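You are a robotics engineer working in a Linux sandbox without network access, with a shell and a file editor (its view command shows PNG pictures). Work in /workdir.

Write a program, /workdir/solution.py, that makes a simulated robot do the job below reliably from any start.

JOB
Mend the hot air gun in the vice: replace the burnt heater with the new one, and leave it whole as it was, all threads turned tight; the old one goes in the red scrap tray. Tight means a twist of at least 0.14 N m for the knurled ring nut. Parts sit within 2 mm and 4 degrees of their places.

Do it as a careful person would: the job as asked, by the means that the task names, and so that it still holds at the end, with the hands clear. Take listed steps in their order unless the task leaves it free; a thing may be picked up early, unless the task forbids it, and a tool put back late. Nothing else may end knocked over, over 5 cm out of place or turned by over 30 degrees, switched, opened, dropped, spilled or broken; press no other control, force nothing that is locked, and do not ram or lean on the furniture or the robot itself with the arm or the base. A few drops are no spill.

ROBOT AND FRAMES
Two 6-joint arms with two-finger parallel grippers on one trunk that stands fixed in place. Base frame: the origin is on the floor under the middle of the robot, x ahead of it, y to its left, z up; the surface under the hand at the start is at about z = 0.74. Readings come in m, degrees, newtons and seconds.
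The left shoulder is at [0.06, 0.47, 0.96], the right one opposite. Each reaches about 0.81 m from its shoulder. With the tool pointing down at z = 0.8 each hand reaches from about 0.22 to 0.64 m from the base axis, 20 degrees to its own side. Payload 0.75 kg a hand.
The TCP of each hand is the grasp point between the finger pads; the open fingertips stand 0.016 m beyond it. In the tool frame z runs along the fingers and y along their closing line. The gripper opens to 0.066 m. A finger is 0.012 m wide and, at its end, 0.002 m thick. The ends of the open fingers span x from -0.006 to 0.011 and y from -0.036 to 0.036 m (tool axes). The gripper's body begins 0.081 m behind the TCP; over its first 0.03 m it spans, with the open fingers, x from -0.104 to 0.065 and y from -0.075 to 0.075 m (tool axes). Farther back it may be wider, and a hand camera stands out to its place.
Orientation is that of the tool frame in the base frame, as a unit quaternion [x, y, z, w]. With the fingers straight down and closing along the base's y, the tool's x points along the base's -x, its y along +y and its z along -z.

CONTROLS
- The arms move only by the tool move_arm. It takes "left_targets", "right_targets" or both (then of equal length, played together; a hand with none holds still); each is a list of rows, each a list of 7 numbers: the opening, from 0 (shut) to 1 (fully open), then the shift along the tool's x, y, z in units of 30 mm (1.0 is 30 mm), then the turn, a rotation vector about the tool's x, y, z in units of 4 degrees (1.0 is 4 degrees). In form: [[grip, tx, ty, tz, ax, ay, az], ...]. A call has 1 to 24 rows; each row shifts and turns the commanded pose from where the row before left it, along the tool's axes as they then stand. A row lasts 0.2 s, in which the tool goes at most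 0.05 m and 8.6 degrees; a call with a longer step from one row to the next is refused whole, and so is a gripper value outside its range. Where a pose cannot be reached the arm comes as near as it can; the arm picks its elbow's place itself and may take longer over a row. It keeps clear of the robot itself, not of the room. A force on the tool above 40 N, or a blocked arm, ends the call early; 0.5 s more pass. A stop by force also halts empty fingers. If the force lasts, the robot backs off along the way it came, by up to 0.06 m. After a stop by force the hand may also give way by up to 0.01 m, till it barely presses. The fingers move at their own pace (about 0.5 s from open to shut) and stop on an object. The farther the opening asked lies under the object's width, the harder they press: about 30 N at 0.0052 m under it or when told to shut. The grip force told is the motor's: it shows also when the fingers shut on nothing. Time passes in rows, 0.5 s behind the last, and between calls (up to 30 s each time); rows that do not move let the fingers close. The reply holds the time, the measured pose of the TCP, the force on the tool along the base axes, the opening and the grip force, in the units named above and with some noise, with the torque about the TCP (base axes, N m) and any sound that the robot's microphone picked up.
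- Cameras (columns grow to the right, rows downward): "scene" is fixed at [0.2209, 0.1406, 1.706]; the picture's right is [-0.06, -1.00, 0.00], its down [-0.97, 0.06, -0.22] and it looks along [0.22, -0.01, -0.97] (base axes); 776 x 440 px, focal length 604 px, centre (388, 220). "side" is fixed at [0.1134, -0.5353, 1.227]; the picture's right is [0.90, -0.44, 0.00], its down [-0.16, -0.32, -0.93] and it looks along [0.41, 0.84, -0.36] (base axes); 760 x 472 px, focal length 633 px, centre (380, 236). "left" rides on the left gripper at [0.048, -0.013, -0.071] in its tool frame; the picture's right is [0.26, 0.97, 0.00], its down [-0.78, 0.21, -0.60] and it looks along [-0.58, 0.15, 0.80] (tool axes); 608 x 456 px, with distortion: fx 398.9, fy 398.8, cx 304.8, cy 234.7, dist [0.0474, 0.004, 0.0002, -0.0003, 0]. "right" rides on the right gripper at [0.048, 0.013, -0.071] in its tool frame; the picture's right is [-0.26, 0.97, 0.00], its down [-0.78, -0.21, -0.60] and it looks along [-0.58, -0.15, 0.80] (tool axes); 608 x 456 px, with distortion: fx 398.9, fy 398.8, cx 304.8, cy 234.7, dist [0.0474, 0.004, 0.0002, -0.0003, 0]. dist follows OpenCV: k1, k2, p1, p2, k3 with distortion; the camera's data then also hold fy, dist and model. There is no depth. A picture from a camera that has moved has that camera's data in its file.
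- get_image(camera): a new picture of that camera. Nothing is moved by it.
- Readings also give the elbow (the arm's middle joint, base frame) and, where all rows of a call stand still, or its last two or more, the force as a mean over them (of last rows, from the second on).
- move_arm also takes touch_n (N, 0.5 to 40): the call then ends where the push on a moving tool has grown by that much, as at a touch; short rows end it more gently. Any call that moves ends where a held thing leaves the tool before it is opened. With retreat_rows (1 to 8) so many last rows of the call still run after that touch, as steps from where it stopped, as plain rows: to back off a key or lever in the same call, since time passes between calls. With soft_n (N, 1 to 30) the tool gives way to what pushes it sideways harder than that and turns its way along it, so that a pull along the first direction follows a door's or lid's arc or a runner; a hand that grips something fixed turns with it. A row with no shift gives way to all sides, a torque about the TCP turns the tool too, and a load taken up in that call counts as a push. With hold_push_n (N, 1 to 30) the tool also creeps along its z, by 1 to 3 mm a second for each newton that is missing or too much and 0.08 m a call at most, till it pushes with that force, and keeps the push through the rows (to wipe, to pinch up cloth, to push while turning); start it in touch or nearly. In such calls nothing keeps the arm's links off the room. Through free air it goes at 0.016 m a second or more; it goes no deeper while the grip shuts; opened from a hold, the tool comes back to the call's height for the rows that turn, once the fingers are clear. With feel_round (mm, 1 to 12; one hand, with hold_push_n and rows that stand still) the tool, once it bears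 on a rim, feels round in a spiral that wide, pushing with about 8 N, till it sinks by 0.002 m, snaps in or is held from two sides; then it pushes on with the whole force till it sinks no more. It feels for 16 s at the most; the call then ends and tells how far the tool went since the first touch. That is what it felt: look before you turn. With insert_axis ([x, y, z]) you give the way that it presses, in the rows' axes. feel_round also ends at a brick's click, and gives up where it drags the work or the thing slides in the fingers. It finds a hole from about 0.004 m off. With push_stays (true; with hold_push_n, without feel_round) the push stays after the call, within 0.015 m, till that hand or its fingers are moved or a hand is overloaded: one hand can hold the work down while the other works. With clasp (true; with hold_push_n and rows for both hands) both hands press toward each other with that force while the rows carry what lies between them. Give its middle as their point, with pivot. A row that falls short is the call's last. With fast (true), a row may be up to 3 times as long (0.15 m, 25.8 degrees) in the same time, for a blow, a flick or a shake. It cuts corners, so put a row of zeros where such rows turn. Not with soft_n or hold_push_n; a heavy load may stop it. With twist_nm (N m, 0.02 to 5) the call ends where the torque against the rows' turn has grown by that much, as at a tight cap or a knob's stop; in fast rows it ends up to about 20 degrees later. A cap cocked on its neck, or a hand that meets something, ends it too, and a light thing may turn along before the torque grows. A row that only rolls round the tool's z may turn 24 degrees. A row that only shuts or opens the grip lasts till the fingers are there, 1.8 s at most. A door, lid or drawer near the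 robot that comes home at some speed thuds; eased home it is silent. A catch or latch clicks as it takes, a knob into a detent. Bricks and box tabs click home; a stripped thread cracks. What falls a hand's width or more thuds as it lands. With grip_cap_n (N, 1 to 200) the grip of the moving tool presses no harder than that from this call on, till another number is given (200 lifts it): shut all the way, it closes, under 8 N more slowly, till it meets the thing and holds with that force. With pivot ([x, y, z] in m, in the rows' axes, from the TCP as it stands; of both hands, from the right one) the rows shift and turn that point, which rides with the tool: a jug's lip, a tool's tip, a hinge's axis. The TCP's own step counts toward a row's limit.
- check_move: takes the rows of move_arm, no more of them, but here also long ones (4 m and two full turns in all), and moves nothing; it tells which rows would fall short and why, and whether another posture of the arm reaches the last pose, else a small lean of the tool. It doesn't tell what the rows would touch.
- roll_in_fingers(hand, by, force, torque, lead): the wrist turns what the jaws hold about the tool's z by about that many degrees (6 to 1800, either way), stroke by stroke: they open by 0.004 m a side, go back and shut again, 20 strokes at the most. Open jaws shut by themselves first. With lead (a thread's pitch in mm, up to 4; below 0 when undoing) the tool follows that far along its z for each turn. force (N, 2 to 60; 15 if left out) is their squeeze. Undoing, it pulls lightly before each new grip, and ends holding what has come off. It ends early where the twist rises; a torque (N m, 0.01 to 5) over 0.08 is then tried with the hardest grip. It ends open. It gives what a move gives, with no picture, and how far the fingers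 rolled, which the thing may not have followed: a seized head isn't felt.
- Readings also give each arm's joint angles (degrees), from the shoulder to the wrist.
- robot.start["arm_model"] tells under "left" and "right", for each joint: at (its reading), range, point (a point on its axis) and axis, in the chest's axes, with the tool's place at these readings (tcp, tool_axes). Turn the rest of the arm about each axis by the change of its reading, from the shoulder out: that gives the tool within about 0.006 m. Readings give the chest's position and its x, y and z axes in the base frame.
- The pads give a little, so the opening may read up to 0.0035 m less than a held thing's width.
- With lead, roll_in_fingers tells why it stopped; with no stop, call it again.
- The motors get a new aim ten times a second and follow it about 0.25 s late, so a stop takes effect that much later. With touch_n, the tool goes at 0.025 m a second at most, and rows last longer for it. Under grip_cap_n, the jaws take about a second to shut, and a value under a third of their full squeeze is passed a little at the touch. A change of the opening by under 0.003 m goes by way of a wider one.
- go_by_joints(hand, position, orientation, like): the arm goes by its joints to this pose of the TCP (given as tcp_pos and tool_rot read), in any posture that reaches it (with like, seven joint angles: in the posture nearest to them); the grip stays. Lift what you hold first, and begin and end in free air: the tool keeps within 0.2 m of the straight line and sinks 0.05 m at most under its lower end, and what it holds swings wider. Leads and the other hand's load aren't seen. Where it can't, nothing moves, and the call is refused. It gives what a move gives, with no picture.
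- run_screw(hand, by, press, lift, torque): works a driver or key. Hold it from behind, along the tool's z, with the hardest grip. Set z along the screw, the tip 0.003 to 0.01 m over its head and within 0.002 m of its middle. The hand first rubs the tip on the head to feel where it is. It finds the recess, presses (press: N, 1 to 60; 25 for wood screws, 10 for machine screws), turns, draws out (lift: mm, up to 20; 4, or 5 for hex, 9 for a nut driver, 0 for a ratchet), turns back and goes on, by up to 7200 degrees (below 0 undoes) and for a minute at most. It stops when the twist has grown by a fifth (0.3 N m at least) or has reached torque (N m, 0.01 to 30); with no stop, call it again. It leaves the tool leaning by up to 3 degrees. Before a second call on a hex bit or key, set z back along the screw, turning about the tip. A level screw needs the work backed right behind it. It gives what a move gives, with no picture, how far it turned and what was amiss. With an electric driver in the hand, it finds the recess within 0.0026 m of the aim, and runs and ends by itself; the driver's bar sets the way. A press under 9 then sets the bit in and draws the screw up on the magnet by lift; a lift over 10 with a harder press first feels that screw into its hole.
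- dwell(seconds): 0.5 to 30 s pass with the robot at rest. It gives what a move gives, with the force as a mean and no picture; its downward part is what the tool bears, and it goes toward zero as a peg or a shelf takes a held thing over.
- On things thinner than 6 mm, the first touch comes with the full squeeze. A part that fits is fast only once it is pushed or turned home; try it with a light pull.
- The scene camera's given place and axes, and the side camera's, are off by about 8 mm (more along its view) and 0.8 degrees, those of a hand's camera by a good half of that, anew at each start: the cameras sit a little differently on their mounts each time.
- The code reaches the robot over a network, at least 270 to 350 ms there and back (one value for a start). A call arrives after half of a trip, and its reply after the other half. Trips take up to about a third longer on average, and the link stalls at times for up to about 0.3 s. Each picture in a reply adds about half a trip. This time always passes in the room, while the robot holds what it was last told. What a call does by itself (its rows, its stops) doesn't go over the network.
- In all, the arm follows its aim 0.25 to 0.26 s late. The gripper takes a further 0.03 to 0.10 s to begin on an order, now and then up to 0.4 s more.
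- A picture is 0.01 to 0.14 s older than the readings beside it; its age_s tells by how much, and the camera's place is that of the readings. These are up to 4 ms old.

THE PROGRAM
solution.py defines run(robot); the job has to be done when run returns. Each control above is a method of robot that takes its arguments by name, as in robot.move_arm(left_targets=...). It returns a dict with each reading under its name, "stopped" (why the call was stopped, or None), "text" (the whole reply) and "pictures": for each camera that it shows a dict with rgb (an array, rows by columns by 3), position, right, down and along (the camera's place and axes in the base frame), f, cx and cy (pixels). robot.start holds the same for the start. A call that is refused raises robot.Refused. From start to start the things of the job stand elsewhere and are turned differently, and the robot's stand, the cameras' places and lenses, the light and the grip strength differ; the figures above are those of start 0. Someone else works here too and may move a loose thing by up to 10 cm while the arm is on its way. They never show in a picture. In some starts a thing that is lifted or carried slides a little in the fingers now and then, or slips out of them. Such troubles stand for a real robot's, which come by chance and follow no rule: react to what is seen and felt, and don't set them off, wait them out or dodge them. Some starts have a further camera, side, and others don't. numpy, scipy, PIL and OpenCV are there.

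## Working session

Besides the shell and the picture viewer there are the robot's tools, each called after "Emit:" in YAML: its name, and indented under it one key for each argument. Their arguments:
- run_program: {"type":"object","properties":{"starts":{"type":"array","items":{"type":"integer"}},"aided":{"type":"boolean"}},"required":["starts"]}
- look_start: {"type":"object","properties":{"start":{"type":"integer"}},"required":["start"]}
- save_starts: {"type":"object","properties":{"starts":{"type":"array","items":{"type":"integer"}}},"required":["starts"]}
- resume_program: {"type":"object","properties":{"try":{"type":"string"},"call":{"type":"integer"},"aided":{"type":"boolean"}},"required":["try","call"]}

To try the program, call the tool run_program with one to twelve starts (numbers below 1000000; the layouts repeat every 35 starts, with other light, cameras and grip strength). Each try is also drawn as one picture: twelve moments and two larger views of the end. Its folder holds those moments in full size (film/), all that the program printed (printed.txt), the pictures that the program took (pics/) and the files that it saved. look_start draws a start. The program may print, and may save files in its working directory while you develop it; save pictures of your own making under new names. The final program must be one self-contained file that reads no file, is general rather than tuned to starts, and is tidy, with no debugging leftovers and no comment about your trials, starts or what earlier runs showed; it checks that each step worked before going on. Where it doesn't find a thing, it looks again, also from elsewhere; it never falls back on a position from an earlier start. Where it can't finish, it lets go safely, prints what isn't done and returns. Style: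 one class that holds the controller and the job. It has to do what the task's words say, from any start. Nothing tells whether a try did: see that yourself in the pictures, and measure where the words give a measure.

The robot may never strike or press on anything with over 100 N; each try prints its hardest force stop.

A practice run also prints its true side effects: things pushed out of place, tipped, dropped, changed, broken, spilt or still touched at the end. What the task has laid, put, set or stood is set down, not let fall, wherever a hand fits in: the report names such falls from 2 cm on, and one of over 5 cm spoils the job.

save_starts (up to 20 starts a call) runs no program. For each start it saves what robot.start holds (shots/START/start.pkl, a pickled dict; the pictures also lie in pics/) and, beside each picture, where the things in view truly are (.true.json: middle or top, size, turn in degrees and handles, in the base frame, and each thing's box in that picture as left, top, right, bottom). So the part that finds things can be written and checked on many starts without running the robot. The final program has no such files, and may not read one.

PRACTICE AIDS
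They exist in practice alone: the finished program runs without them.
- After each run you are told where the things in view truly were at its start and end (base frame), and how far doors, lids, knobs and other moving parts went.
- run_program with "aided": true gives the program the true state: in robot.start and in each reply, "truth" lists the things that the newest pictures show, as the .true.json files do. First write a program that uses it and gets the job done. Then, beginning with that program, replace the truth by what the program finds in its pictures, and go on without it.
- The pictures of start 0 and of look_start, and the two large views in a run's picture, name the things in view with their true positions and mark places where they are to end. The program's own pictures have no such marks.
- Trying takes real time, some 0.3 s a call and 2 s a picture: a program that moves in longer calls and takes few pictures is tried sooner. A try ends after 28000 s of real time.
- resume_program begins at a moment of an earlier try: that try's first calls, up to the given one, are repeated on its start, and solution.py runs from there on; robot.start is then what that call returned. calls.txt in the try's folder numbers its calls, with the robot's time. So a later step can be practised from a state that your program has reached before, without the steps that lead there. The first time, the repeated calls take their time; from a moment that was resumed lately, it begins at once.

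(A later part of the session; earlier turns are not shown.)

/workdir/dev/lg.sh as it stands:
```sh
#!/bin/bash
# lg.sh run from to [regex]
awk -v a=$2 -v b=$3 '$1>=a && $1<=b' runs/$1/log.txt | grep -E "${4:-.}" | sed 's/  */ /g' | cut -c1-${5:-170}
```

```bash
cd /workdir; grep -n "COLOURS" -A14 src/30_models.py | head -60; cat src/82_carry.py; cat src/84_main.py
```

```text
80:COLOURS = {
81-    "vice": (grid((-31, 31), (-40, -20, 0, 20, 40), 10), grid((-50, 50), (-40, -20, 0, 20, 40), 0),
82-             lambda on, around: 0.25 < on.sum() / around.sum() < 0.85),
83-    "stand": (grid((-40, -25, 25, 40), (-15, 0, 15), 6), grid((-60, -30, 0, 30, 60), (-35, 35), 0),
84-              lambda on, around: on.sum() > 1.1 * around.sum()),
85-    "tray": (grid((-25, 0, 25), (-40, 0, 40), 4), grid((-65, 65), (-40, 0, 40), 0),
86-             lambda on, around: on[0] / on[1] > 1.4 * around[0] / around[1]),
87-    "tube": (along(5, 8), along(*range(30, 70, 5)), lambda nut, tube: nut.sum() < tube.sum()),
88-    "old": (along(30, 35, 45, 50), along(11, 14), lambda body, base: body.sum() < 0.65 * base.sum()),
89-    "new": (along(30, 35, 45, 50), along(11, 14), lambda body, base: body.sum() > 0.65 * base.sum())}
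90-
91-# Balls (x, y, z, radius in mm) that cover each thing, and boxes that cover the gripper above its fingers.
92-# The great ball stands for the leaflet that leans back behind the vice.
93-BALLS = {name: np.array(balls) * MM for name, balls in {
94-    "vice": [(0, 0, 60, 20), (0, 0, 80, 20), (0, 0, 97, 19), (0, -28, 35, 30), (0, 28, 35, 30), (0, -62, 36, 14),
    # ------------------------------------------------------------ taking and setting down

    def grip_pose(self, name, R, shift):
        """A tilted hand grips nearer to the foot, which its camera must see."""
        own = self.where(name)
        point = apply(own, (0, 0, GRIP_HEIGHT[name] + shift - min(0.033 * (1 + own[:3, 2] @ R[:, 2]), 0.013)))
        T = pose(point - R @ PAD, R)
        if not lies(own):
            return T
        # No fingertip gets under a lying thing, and one wedges it away from a wall that it lies against.
        lowest = apply(T, FINGERTIP)[:, 2].min() - abs(R[2, 1]) * (WIDTH[name] / 2 + LYING_PLAY)
        balls = self.obstacles(self.family(name))
        room = np.linalg.norm(balls[:, :3] - point, axis=1) - balls[:, 3]
        aside = np.sign((point - balls[room.argmin(), :3]) @ R[:, 1]) * (room.min() < WIDTH[name] / 2) * LYING_PLAY
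        return moved(T, max(point[2] - lowest - WIDTH[name] / 2 + MM, 0) * R[:, 2] / R[2, 2] + aside * R[:, 1])

    def grips_on(self, name):
        """Costs, hand axes and shifts along a thing for holding it. One that lies is best held ready to stand up."""
        own = self.where(name)
        if not lies(own):
            tilts = (*range(0, 44, 4), *range(44, 61, 2))
            return [(tilt + abs(swing) / 4 + 4 * shift, facing(self.outward(own[:3, 3]) + swing, tilt), shift * MM)
                    for swing, tilt, shift in product(range(-60, 61, 10), tilts, (0, 5))]
        axis = own[:3, 2]
        ahead = aligning(UP, axis) @ facing(bearing(axis))
        return [(abs(roll) + abs(shift) + min(abs(tilt - 90) + 180 * (name != "old"), 2 * tilt + 200 * back),
                 spin(roll * DEG * axis) @ ahead @ turn("y", -tilt) @ turn("z", 180 * back), shift * MM)
                for tilt, roll, back, shift in product(range(50, 131, 8), (0, -10, 10, -20, 20), (0, 1), (0, -14, 14))]

    def choose_grip(self, name, lift, also):
        """The best way to hold a thing; if it stands, one that also suits the poses that also gives for it."""
        lying, best, least = lies(self.where(name)), None, np.inf
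        spare = self.family(name) + ["old", "new"] * (name == "tube" and not lying)
        for cost, *way in sorted(self.grips_on(name), key=lambda option: option[0]):
            if cost >= least:
                break
            T = self.grip_pose(name, *way)
            poses = [T, moved(T, lift * UP), moved(T, -0.04 * T[:3, 2])]
            extra = self.awkwardness(poses, spare + ["tray", "stand"] * bool(lying))
            if cost + extra < least and lying:
                extra += 15 * max(4 - self.clearance(poses, spare) / MM, 0)
            elif cost + extra < least:
                extra = min(self.awkwardness(poses + also(T), spare), extra + 300)
            if cost + extra < least:
                best, least = way, cost + extra
        if best is None:
            raise RuntimeError(f"there is no way to reach the {TITLES[name]}")
        return best

    def grasp(self, name, lift=0.0, also=lambda T: []):
        lying = lies(self.where(name))
        self.set_gap(WIDTH[name] + 2 * LYING_PLAY if lying else 0.05)
        R, shift = self.choose_grip(name, lift, also)
        self.travel(self.drawn_in(moved(self.grip_pose(name, R, shift), -0.05 * R[:, 2])))
        spot = self.where(name)[:3, 3]
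        self.confirm(name)
        if np.linalg.norm(self.where(name)[:3, 3] - spot) > 0.012:
            raise RuntimeError(f"the {TITLES[name]} has been moved")
        if lying:
            self.go(moved(self.grip_pose(name, R, shift), -0.022 * R[:, 2]), 1.5 * MM, pace=0.01)
        self.go(self.grip_pose(name, R, shift), pace=0.004 if lying else 0.01)
        self.confirm(name)
        self.go(self.grip_pose(name, R, shift), 1 * MM, pace=0.004)
        self.set_gap(0, grip_cap_n=30)
        if abs(self.gap() - WIDTH[name]) > 0.0018:
            self.lose(name, spot)
            raise RuntimeError(f"the fingers did not close on the {TITLES[name]}")
        held = inv(self.where("hand")) @ self.where(name)
        held = pose(PAD, aligning(held[:3, 2], held[:3, 2] * [1, 0, 1])) @ pose(-PAD) @ held
        held[1, 3] = 0
        self.held, self.spot = name, self.where(name)[:3, 3]
        self.define(name, "hand", held, 1.2, (2, 2, 7 if lying else 2))
        if name == "tube":
            self.define("nut", "tube", pose((0, 0, NUT_SEAT - TUBE_SEAT)), 0.4, 0.5)

    def take(self, name, lift, also=lambda T: []):
        if self.held != name:
            if self.root(name) != "vice":
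                self.locate(name)
            self.grasp(name, lift, also)
            self.go(moved(self.where("hand"), lift * UP), pace=0.004)
        self.watch()

    def watch(self, *others):
        """Looks at the held thing, and at others that should be in view."""
        if self.gap() < 0.004:
            raise RuntimeError(f"the {TITLES[self.held]} has slipped out")
        view, self.spot = self.picture(), self.where(self.held)[:3, 3]
        if self.held == "tube" and (height := self.over_seat("tube")) < 0.02:
            self.define("nut", "tube", pose((0, 0, max(NUT_FREE - height, NUT_SEAT) - TUBE_SEAT)),
                        (0.4, 0.4, 1.5 if height < 0.007 else 0.4), 0.5)
        self.follow(view, self.held)
        return [self.follow(view, name) for name in others]

    def over_seat(self, name):
        """How high a part is over its seat on the gun; infinite if it is elsewhere."""
        *aside, height = apply(inv(self.where("vice")), self.where(name)[:3, 3])
        return height - SEATS[name]["vice"] if np.hypot(*aside) < 0.005 else np.inf

    def bringing(self, goal):
        """The hand's pose that brings the held thing to the goal."""
        return goal @ inv(self.things[self.held].pose)

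    def upright(self, position, heading):
        """The held thing upright at a position, turned so that the hand has that heading."""
        R = self.where(self.held)[:3, :3]
        level = aligning(R[:, 2], UP)
        now = heading_of(level @ self.where("hand")[:3])
        return pose(position, turn("z", heading - now) @ level @ R)

    def release(self, parent=None, gap=0.045):
        name, T = self.held, self.where(self.held)
        self.set_gap(gap)
        self.held = None
        self.define(name, parent, inv(self.where(parent)) @ T, 1.5, 1.5)

    def back_off(self):
        hand = self.where("hand")
        self.go(self.drawn_in(moved(hand, -0.05 * hand[:3, 2])), pace=0.012)

    def free_spot(self):
        """A place on the mat before the vice that is well away from everything."""
        balls = self.obstacles()
        spots = apply(self.where("vice"), np.array(grid((-130, -110), range(-40, 201, 20), 0)) * MM)
        room = (np.linalg.norm(spots[:, None, :2] - balls[:, :2], axis=2) - balls[:, 3]).min(1)
        reach = np.linalg.norm((spots - self.arms["left"].points[0])[:, :2], axis=1)
        return spots[np.argmax(np.minimum(room, 0.065) - 0.1 * abs(reach - 0.4))]

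    def lay_pose(self, point, heading, lean):
        """The hand's pose that sets the held thing on a surface, about a point and leaning back from a heading."""
        way, sine = turn("z", heading), np.sin(lean * DEG)
        rise = (0.018 if self.held == "tube" else 0.0095) * sine ** 4
        goal = self.upright(point + 0.027 * sine * way[:, 0] + rise * UP, heading)
        goal[:3, :3] = spin(-lean * DEG * way[:, 1]) @ goal[:3, :3]
        return self.bringing(goal)

    def choose_lay(self, point, headings, spare=()):
        """The best of the headings, given with their costs, and a lean: the tube upright if it can be, a heater low."""
        leans = {0: 0, -90: 200, 90: 200} if self.held == "tube" else {-90: 0, 90: 0, 50: 0, 45: 10, 40: 20, 35: 30}

        def cost(way):
            poses = [self.lay_pose(point + height * UP, *way) for height in (0, 0.05)]
            swing = wrap(way[0] - self.outward(point))
            return self.awkwardness(poses, spare) + abs(swing) / 9 + headings[way[0]] + leans[way[1]]
        return min(product(headings, leans), key=cost)

    def put_down(self):
        """Sets the held thing down on the mat. What does not stand there is looked for before it is taken again."""
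        name, spot = self.held, self.free_spot()
        heading, lean = self.choose_lay(spot, {self.outward(spot) + swing: 0 for swing in range(-120, 121, 20)})
        self.travel(self.lay_pose(spot + 0.03 * UP, heading, lean))
        self.watch()
        self.go(self.lay_pose(spot - 0.002 * UP, heading, lean), pace=0.004)
        self.release(gap=0.035 if lean else 0.045)
        if lean:
            self.lose(name, spot)
        else:
            self.define("tube", None, pose((*self.where("tube")[:2, 3], TABLE)), (2, 2, 0.3), 0.5)
            self.define("nut", "tube", np.eye(4), 0.4, 0.5)
            self.follow(self.picture(), "tube")
        self.go(moved(self.where("hand"), 0.07 * UP), pace=0.015)

    def park_tube(self):
        if self.on_gun("nut"):
            self.define("nut", "tube", inv(self.where("tube")) @ self.where("nut"), 0.5, 1)
        self.take("tube", 0.075)
        if not self.scrapped and "old" not in self.things:
            self.define("old", "vice", pose((0, 0, HEATER_SEAT)), 0.5, (1, 1, 3))
        self.put_down()

    def scrap_old(self):
        def bottom(height=0.0):
            return apply(self.where("tray"), (0, 0, 0.004 + height))

        if self.held == "old":
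            self.locate("tray")
        self.take("old", 0.03)
        across = bearing(self.where("tray")[:3, 0])
        way = self.choose_lay(bottom(), {across: 15, across + 90: 0, across + 180: 15, across + 270: 0}, ["tray"])
        self.travel(self.lay_pose(bottom(0.05), *way))
        for height in (0.02, 0):
            if not self.watch("tray")[0]:
                raise RuntimeError("the scrap tray is not where it was")
            self.go(self.lay_pose(bottom(height), *way), pace=0.006)
        self.release(gap=0.035)
        self.lose("old", bottom())
        self.go(moved(self.where("hand"), 0.06 * UP), pace=0.015)
        self.set_gap(0.066)
        view = self.look_at(bottom(), 0.24)
        if self.follow(view, "tray") and self.tray_cover(view) > 0.03:
            self.lost, self.scrapped = None, True
    # ------------------------------------------------------------ the course of the job

    def next_step(self):
        if not self.surveyed:
            return self.survey
        if self.lost:
            return self.find_lost
        if self.on_gun("tube") and (self.thread == "stuck" or self.thread != "free" and not self.snapped):
            return self.undo_nut
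        if lies(self.where("tube")) or not self.snapped and (self.on_gun("tube") or self.held == "tube"):
            return self.park_tube
        if not self.snapped:
            return self.fit_new if self.scrapped else self.scrap_old
        if not self.on_gun("tube") or self.thread == "free" and self.over_seat("tube") > 0.002:
            return self.refit_tube
        return None if self.thread == "tight" else self.tighten_nut

    def lose(self, name, spot):
        for member in self.family(name):
            del self.things[member]
        self.held, self.lost, self.spot = None, name, spot

    def find_lost(self):
        """Finds the part that left the fingers. The burnt heater may stay if it lies in the tray."""
        name = self.lost
        self.set_gap(0.066)
        self.discover(name, self.spot)
        middle = apply(inv(self.where("tray")) @ self.where(name), (0, 0, 0.033))
        if name == "old" and (abs(middle) < (0.045, 0.06, 0.025)).all():
            del self.things["old"]
            self.scrapped = True
        else:
            self.locate(name)
        self.lost = None

    def get_clear(self):
        """Takes the hand out of whatever went wrong."""
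        if self.held and self.gap() < 0.004:
            self.lose(self.held, (2 * self.spot + self.where(self.held)[:3, 3]) / 3)
        elif self.held and not self.gripped():
            # It has slid until the fingers caught a thinner end.
            self.watch("vice")
            if self.held != "tube" or self.over_seat("tube") > 0.056:
                return self.put_down()
            self.go(moved(self.where("hand"), -self.over_seat("tube") * UP), pace=0.004)
            self.leave_tube()
        if not self.held:
            self.set_gap(0.055)
        hand = self.where("hand")
        if hand[2, 3] < TABLE + 0.235:
            rise = 0.07 if "tube" in (self.held, self.lost) else 0.04
            self.go(self.drawn_in(moved(hand, rise * UP)), pace=0.006)

    def withdraw(self):
        if self.held:
            self.put_down()
        self.set_gap(0.066)
        self.travel(pose((0.3, 0.35, 1.03), facing(-20)))

    def attempt(self, action):
        try:
            action()
        except Exception as trouble:
            print(f"Trouble: {trouble}.")
            return False
        return True

    def work(self):
        begun = []
        while (action := self.next_step()) and begun.count(action) < 4:
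            begun.append(action)
            if not self.attempt(action):
                self.attempt(self.get_clear)
        if not self.attempt(self.withdraw):
            self.attempt(self.get_clear)
            self.attempt(self.withdraw)
        left = [what for what, done in (("the burnt heater is not in the scrap tray", self.scrapped),
                                        ("the new heater is not fitted", self.snapped),
                                        ("the ring nut is not tight", self.thread == "tight")) if not done]
        print(f"Not done: {', '.join(left)}." if action else "Done.")
```

```bash
cd /workdir; for r in runs/02[3-9]* runs/03*; do grep -hE "fol .*tray:" $r/log.txt 2>/dev/null | head -1 | awk -v r=${r#runs/} '{print r, $3,$4,$5,$6,$7}' ; done | awk '{print $2,$3,$4}' | sort | tr '\n' ';'; echo; for r in runs/02[3-9]* runs/03*; do grep -hE "fol .*stand:" $r/log.txt 2>/dev/null | head -1 | awk '{print $3,$4}' ; done | sort | tr '\n' ';'; echo; dev/lg.sh 038_start227 70 80 . 150
```

```text
FAIL 0.29/0.35 WIDE;FAIL 0.37/0.44 WIDE;FAIL 0.38/0.47 WIDE;FAIL 0.50/0.52 n165;OK 0.65/0.65 n172;OK 0.77/0.78 n118;OK 0.78/0.78 n171;OK 0.78/0.79 n160;OK 0.79/0.79 n140;OK 0.79/0.79 n159;OK 0.79/0.79 n171;OK 0.79/0.80 n133;OK 0.79/0.80 n164;OK 0.79/0.80 n167;OK 0.80/0.67 n194;OK 0.80/0.80 n165;OK 0.80/0.80 n165;OK 0.80/0.80 n165;OK 0.80/0.80 n168;OK 0.80/0.80 n170;OK 0.80/0.80 n171;OK 0.80/0.80 n171;OK 0.80/0.80 n172;OK 0.80/0.80 n174;OK 0.80/0.80 n174;OK 0.80/0.80 n176;OK 0.80/0.80 n176;OK 0.80/0.80 n177;OK 0.80/0.80 n181;OK 0.80/0.80 n181;OK 0.80/0.80 n182;OK 0.80/0.80 n185;OK 0.80/0.80 n188;OK 0.80/0.80 n196;OK 0.80/0.81 n187;OK 0.80/0.81 n192;OK 0.80/0.81 n194;OK 0.80/0.81 n194;OK 0.80/0.81 n199;OK 0.80/0.81 n208;OK 0.81/0.80 n213;OK 0.81/0.81 n188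;OK 0.81/0.81 n191;OK 0.81/0.81 n196;OK 0.81/0.81 n205;OK 0.81/0.81 n206;OK 0.81/0.81 n206;OK 0.81/0.81 n216;OK 0.81/0.81 n218;OK 0.81/0.81 n222;
FAIL 0.21/0.32;OK 0.35/0.57;OK 0.64/0.63;OK 0.66/0.66;OK 0.66/0.66;OK 0.66/0.67;OK 0.67/0.67;OK 0.67/0.68;OK 0.67/0.68;OK 0.68/0.68;OK 0.69/0.68;OK 0.69/0.68;OK 0.69/0.69;OK 0.69/0.69;OK 0.70/0.70;OK 0.70/0.70;OK 0.70/0.71;OK 0.71/0.71;OK 0.71/0.72;OK 0.72/0.72;OK 0.72/0.72;OK 0.72/0.73;OK 0.72/0.73;OK 0.72/0.73;OK 0.73/0.72;OK 0.73/0.73;OK 0.73/0.73;OK 0.73/0.73;OK 0.73/0.73;OK 0.73/0.73;OK 0.73/0.74;OK 0.73/0.74;OK 0.74/0.74;OK 0.74/0.74;OK 0.74/0.74;OK 0.74/0.74;OK 0.75/0.75;OK 0.75/0.76;OK 0.75/0.76;OK 0.75/0.76;OK 0.76/0.76;OK 0.76/0.76;OK 0.76/0.76;OK 0.76/0.77;OK 0.77/0.77;OK 0.77/0.77;OK 0.77/0.78;
70 fol OK 0.72 n1043 s3 vice:0.74 old:0.72 D[-0.6 0.1 -0.2 1.8 -3.2 -3.3] old[11.5 -2.0 0.3]y-0 t0.2/0 
71 !! None ['head pan, tilt: [0.8, 52.5]']
71 nudge [0.8 -0.4 -2.0] -> [0.0 0.5 -3.3] aimz 4.9 F [6.1 -5.6 2.1] 
72 !! None ['head pan, tilt: [0.8, 52.5]']
72 nudge [0.0 0.5 -3.3] -> [-0.1 0.2 -3.6] aimz 7.5 F [-5.9 6.4 -2.6] 
73 !! None ['head pan, tilt: [0.8, 52.5]']
73 go [467.9 101.6 892.3] h-42 t0 err [0.6 -0.2 0.7] 0.3 9s F [-5.7 4.7 -0.4]
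74 !! None ['head pan, tilt: [0.8, 52.5]']
74 grip 0.016 24.6
75 !! None ['head pan, tilt: [0.8, 52.5]', 'heard: pop']
75 go [467.5 102.1 922.7] h-42 t0 err [0.6 0.1 2.9] 0.4 4s F [-7.4 7.7 -1.2]
76 fol OK 0.72/0.72 n389 s0 old:0.73 D[-0.6 0.1 -0.3 1.8 -3.2 -3.3] old[12.1 -1.4 0.1]y-1 t0.1/0 H[-1.2 0.1 -55.0]
77 !! None ['head pan, tilt: [0.8, 52.5]']
77 go [286.2 -161.7 840.9] h-91 t35 err [0.4 1.6 -3.3] 0.8 6s F [-6.4 14.9 -0.2]
78 fol OK 0.69/0.70 n389 s0 old:0.70 D[-0.6 0.1 -0.2 1.8 -3.2 -3.3] old[11.1 -2.5 -0.3]y10 t34.2/34 H[-1.2 0.1 -55.0]
78 fol FAIL 0.50/0.52 n165 s34 tray:0.58 D[-0.6 0.1 -0.2 1.8 -3.2 -3.3] 
78 TROUBLE scrap_old the scrap tray is not where it was 
79 !! None ['head pan, tilt: [0.8, 52.5]']
79 go [287.0 -160.3 877.7] h-91 t34 err [1.0 0.7 1.5] 0.6 6s F [-2.6 8.6 0.7]
79 ===== scrap_old t 188.0
80 !! None ['head pan, tilt: [0.8, 52.5]']
80 go [227.3 -82.5 887.6] h-71 t0 err [0.8 0.9 -0.7] 0.6 3s F [-5.3 18.9 -3.3]
```

```bash
cd /workdir; for k in tray stand; do echo $k; grep -E "fol .*$k:" runs/02[3-9]*/log.txt runs/03*/log.txt | sed 's/  */ /g' | awk '{n=split($4,a,"/"); s=a[n]; if (s<0.7 && s>0.42) print substr($1,6,14),$3,$4,$5,$6,$7,$8}' | tr '\n' ';' | cut -c1-2500; echo; done; cat dev/debug.py | head -150
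```

```text
tray
024_start10/lo OK 0.80/0.67 n194 s2 tray:0.82 D[-1.2;025_start21/lo OK 0.65/0.65 n172 s6 tray:0.68 D[-2.4;029_start7/log FAIL 0.37/0.44 WIDE n151 s12 tray:0.48;029_start7/log OK 0.59/0.54 n57 s12 tray:0.66 D[-1.5;029_start7/log FAIL 0.44/0.47 n46 s1 tray:0.48 D[-1.5;029_start7/log FAIL 0.48/0.50 n46 s3 tray:0.53 D[-1.5;029_start7/log FAIL 0.49/0.52 n43 s1 tray:0.53 D[-1.5;030_start7/log FAIL 0.38/0.47 WIDE n146 s12 tray:0.50;030_start7/log FAIL 0.36/0.48 WIDE n147 s12 tray:0.51;038_start227/l FAIL 0.50/0.52 n165 s34 tray:0.58 D[-0.6;038_start227/l OK 0.50/0.51 n33 s4 tray:0.57 D[-0.8;038_start227/l FAIL 0.46/0.45 n142 s46 tray:0.57 D[-0.8;038_start227/l FAIL 0.42/0.44 n31 s0 tray:0.47 D[-0.8;038_start227/l FAIL 0.46/0.47 n32 s0 tray:0.51 D[-0.8;038_start227/l FAIL 0.45/0.45 n33 s0 tray:0.50 D[-0.8;

stand
024_start15/lo OK 0.66/0.66 n491 s1 stand:0.60 new:0.74;025_start23/lo OK 0.66/0.67 n469 s1 stand:0.64 new:0.70;025_start27/lo OK 0.69/0.69 n464 s1 stand:0.67 new:0.71;025_start32/lo OK 0.64/0.63 n424 s1 stand:0.63 new:0.65;025_start32/lo OK 0.69/0.69 n963 s2 stand:0.67 new:0.73;026_start17/lo OK 0.69/0.68 n407 s0 stand:0.67 new:0.72;026_start17/lo OK 0.70/0.69 n464 s0 stand:0.68 new:0.72;026_start17/lo OK 0.69/0.69 n465 s0 stand:0.68 new:0.71;026_start17/lo OK 0.68/0.69 n458 s1 stand:0.67 new:0.70;026_start23/lo OK 0.67/0.67 n520 s1 stand:0.66 new:0.69;026_start28/lo OK 0.69/0.68 n480 s2 stand:0.67 new:0.71;032_start4/log OK 0.35/0.57 WIDE n536 s15 stand:0.58;033_start87/lo OK 0.69/0.69 n498 s2 stand:0.68 new:0.72;037_start122/l OK 0.66/0.66 n487 s1 stand:0.66 new:0.66;037_start157/l OK 0.68/0.68 n490 s3 stand:0.67 new:0.71;037_start202/l OK 0.67/0.68 n565 s3 stand:0.69 new:0.66;038_start192/l OK 0.67/0.68 n490 s2 stand:0.67 new:0.69;

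import sys,os,pickle,time,traceback; sys.path.insert(0,'/workdir/dev')
from main import *
import main as _m
np.set_printoptions(suppress=True,precision=1,linewidth=200)
SC=np.r_[[1000]*3,[1/DEG]*3]
TN={'tube':'steel heater tube','nut':'knurled ring nut','new':'new heater','old':'burnt heater','stand':'heater stand','tray':'red scrap tray'}
MID={'tube':.043,'nut':.0075,'new':.033,'old':.033,'stand':.013,'tray':.014}
def fmt(v): return '['+' '.join(f'{x:.1f}' for x in v)+']'
class Proxy:
    def __init__(s,r,owner): s._r=r; s._o=owner; s.start=r.start; s.Refused=getattr(r,'Refused',Exception)
    def __getattr__(s,n):
        f=getattr(s._r,n)
        def g(**k):
            r=f(**k); o=s._o; o.n+=1
            if n=='get_image': o.raw=r['pictures'][k['camera']]; o.truth={t['name']:t for t in r.get('truth') or []}; o.npic+=1
            else:
                o.moves.append((o.n,n,dict(o.aims),{k:v for k,v in r.items() if k.startswith('left') or k in('clock','stopped')}))
                e=[l for l in r['text'].split('\n') if l and not re.match(r'(right|left)_|(right|left) joints allow|chest|clock|stops so far|stopped in',l)]
                if r['stopped'] or e: o.log('  !!',r['stopped'],e)
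            if n=='get_image' and 'heard' in r['text']: o.log('  !! img',[l for l in r['text'].split('\n') if 'heard' in l])
            return r
        return g
class Dbg(HeaterSwap):
    def __init__(s,robot):
        s.moves=[]; s.drives=[]; s.n=0; s.npic=0; s.truth={}; s.f=open('log.txt','w'); s.im=None
        s.robot=Proxy(robot,s)
        if 'arm_model' in robot.start and robot.start.get('clock',1)==0: super().__init__(s.robot)
    def log(s,*a): print(s.n,*a,file=s.f,flush=True)
    def snap(s,full=False): return {k:v for k,v in s.__dict__.items() if k not in("robot","f","raw","im","state","moves","drives")+(() if full else ("first_scene",))}|{'state':{k:v for k,v in s.state.items() if k not in('pictures','truth')}}
    def check(s,name): pickle.dump(s.snap(True),open(f'ck_{s.n}.pkl','wb')); s.log('=====',name,'t',s.state['clock'])
    def restore(s,path): s.undone=1200; s.__dict__.update(pickle.load(open(path,"rb")))
    def picture(s,camera='left'):
        v=super().picture(camera); os.makedirs('v',exist_ok=True)
        pickle.dump((s.snap(),s.raw,camera),open(f'v/{s.n}.pkl','wb'))
        s.im=(255*(s.raw['rgb']/255.)**0.7).astype(np.uint8); s.tag=s.n; cv2.imwrite(f'v/{s.n}.jpg',s.im[...,::-1]); return v
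    def draw(s,view,names,change=None,bad=False):
        for n,m in s.outlines(view,names,change).items():
            px,nn=edge_normals(view,m,s.in_view(view,n,change)); d,w=choose_edges(*edge_offers(view,px,nn,3),1.2)
            for p,ww in zip(np.round(px).astype(int),w): s.im[p[1]:p[1]+2,p[0]:p[0]+2]=(255,0,0) if bad else (0,255,0) if ww>.4 else (255,0,255)
        cv2.imwrite(f'v/{s.tag}.jpg',s.im[...,::-1])
    def fit(s,view,names,**k):
        s.lastfit=f=super().fit(view,names,**k); s.__dict__.get('fits',[]).append(f); return f
    def terr(s,names):
        o=[]
        for n in names:
            t=s.truth.get(TN.get(n))
            if t and 'centre' in t:
                T=s.where(n); o.append(f"{n}{fmt((apply(T,(0,0,MID[n]))-t['centre'])*1000)}"+(f"y{wrap(bearing(T[:3,0])-90-t['yaw'],180):.0f}" if n in('new','old','stand','tray') else '')+f" t{np.degrees(np.arccos(min(1,T[2,2]))):.1f}/{t['tilt']}")
        return ' '.join(o)
    def see(s,view,*names,**k):
        ok=super().see(view,*names,**k); f=s.lastfit
        s.draw(view,names,None if ok else getattr(f,'change',None),not ok)
        s.log('see','OK' if ok else 'FAIL',f'{f.score:.2f} n{getattr(f,"count",0)} s{getattr(f,"strain",0):.0f}',' '.join(f'{n}:{v:.2f}' for n,v in f.scores.items()),
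              'M'+fmt(unstep(inv(s.mount)@s.things['left'].pose)*SC) if 'finger a' in names else 'D'+fmt(s.offsets/DEG)+fmt(s.things['hand'].pose[:3,3]*1000),s.terr(names),
              'H'+fmt(unstep(pose(rotation=np.diag([-1.,1,-1]))@s.things[s.held].pose)[:3]*1000) if s.held in names else '')
        del s.lastfit; return ok
    def search(s,view,name,*a,**k):
        ok=super().search(view,name,*a,**k); s.log('search',name,ok,fmt(s.where(name)[:3,3]*1000) if ok else '',s.terr([name]) if ok else '')
        if ok: s.draw(view,[name])
        return ok
    def go(s,T,tolerance=None,*a,**k):
        t=s.state['clock']; r=super().go(T,tolerance,*a,**k); H=s.where('hand')
        s.log('  go',fmt(T[:3,3]*1000),f'h{bearing(T[:3,1])-90:.0f} t{np.degrees(np.arccos(min(1,-T[2,2]))):.0f} err',fmt((H[:3,3]-T[:3,3])*1000),f'{np.linalg.norm(unspin(H[:3,:3].T@T[:3,:3]))/DEG:.1f}',f"{s.state['clock']-t:.0f}s F",fmt(s.state['left_wrist_force'])); return r
    def drive(s,last,pace=0.03,side='left'):
        q=s.q; r=super().drive(last,pace,side)
        if side=='left': s.drives.append((s.n,q,last,s.q,s.held,pace))
        return r
    def nudge(s,T,sink=0,*a,**k):
        e0=s.where('hand')[:3,3]-T[:3,3]; z=s.reading()[2,3]
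        r=super().nudge(T,sink,*a,**k); s.log('    nudge',fmt(e0*1000),'->',fmt((s.where('hand')[:3,3]-T[:3,3])*1000),f"aimz {(s.aims['left'][2,3]-s.reading()[2,3])*1000:.1f} F",fmt(s.state['left_wrist_force']),
            'rel'+fmt(apply(inv(s.where('vice')),s.where(s.held)[:3,3])*1000) if s.held else ''); return r
    def set_gap(s,m,**k):
        r=super().set_gap(m,**k)
        if m==0: s.log('  grip',s.gap(),s.state['left_grasp_force'])
        return r
    def follow(s,view,name):
        s.fits=[]; ok=super().follow(view,name); fs=s.fits; del s.fits
        names=s.family(name); f=max(fs,key=lambda g:g.score+0.03*(g is fs[0]))
        s.draw(view,names,None if ok else getattr(f,'change',None),not ok)
        s.log('fol','OK' if ok else 'FAIL','/'.join(f'{g.score:.2f}' for g in fs),'WIDE' if f is not fs[0] else '',f'n{getattr(f,"count",0)} s{getattr(f,"strain",0):.0f}',' '.join(f'{n}:{v:.2f}' for n,v in f.scores.items()),
              'D'+fmt(s.offsets/DEG),s.terr(names),'H'+fmt(unstep(pose(rotation=np.diag([-1.,1,-1]))@s.things[s.held].pose)[:3]*1000) if s.held in names else '')
        s.__dict__.pop('lastfit',0); return ok
    def roll(s,degrees,pace=20,**k):
        r=super().roll(degrees,pace,**k)
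        if pace<20: s.log(f'    roll {degrees:.0f} w{s.wrist():.1f} tq',s.state['left_wrist_torque'][2],f'off {s.off_centre()*1000:.1f} z{(s.where("hand")[2,3]-.74)*1000:.1f} gap',s.gap())
        return r
    def press(s,*a,**k):
        z=s.where('hand')[:3,3]; n=len(s.moves); super().press(*a,**k)
        s.log('  press',[(round((m[3]['left_tcp_pos'][2]-m[2]['left'][2,3])*1000),m[3]['left_wrist_force'][2]) for m in s.moves[n:]],fmt((s.where('hand')[:3,3]-z)*1000),s.snapped)
    def tray_cover(s,view):
        r=super().tray_cover(view); s.log('  cover',round(float(r),3)); return r
    def next_step(s):
        f=super().next_step(); s.check(f.__name__ if f else 'end'); return f
    def attempt(s,action):
        def f():
            try: action()
            except Exception as e: s.log('TROUBLE',action.__name__,e,'' if isinstance(e,RuntimeError) else traceback.format_exc()); raise
        return super().attempt(f)
def play(robot,resume=None,steps=None,cls=Dbg):
    J=cls(robot)
    if resume:
        import glob
        J.restore(glob.glob(f'/workdir/runs/{resume[0]}/{resume[1]}.pkl')[0])
    try:
        if steps:
            for f in steps: f(J)
        else: J.work()
    except BaseException:
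        J.log(traceback.format_exc()); print(traceback.format_exc()[-300:])
        try: J.picture(); J.picture('scene')
        except Exception: pass
    pickle.dump((J.moves,J.drives,J.arms['left']),open('moves.pkl','wb'))
    return J
```

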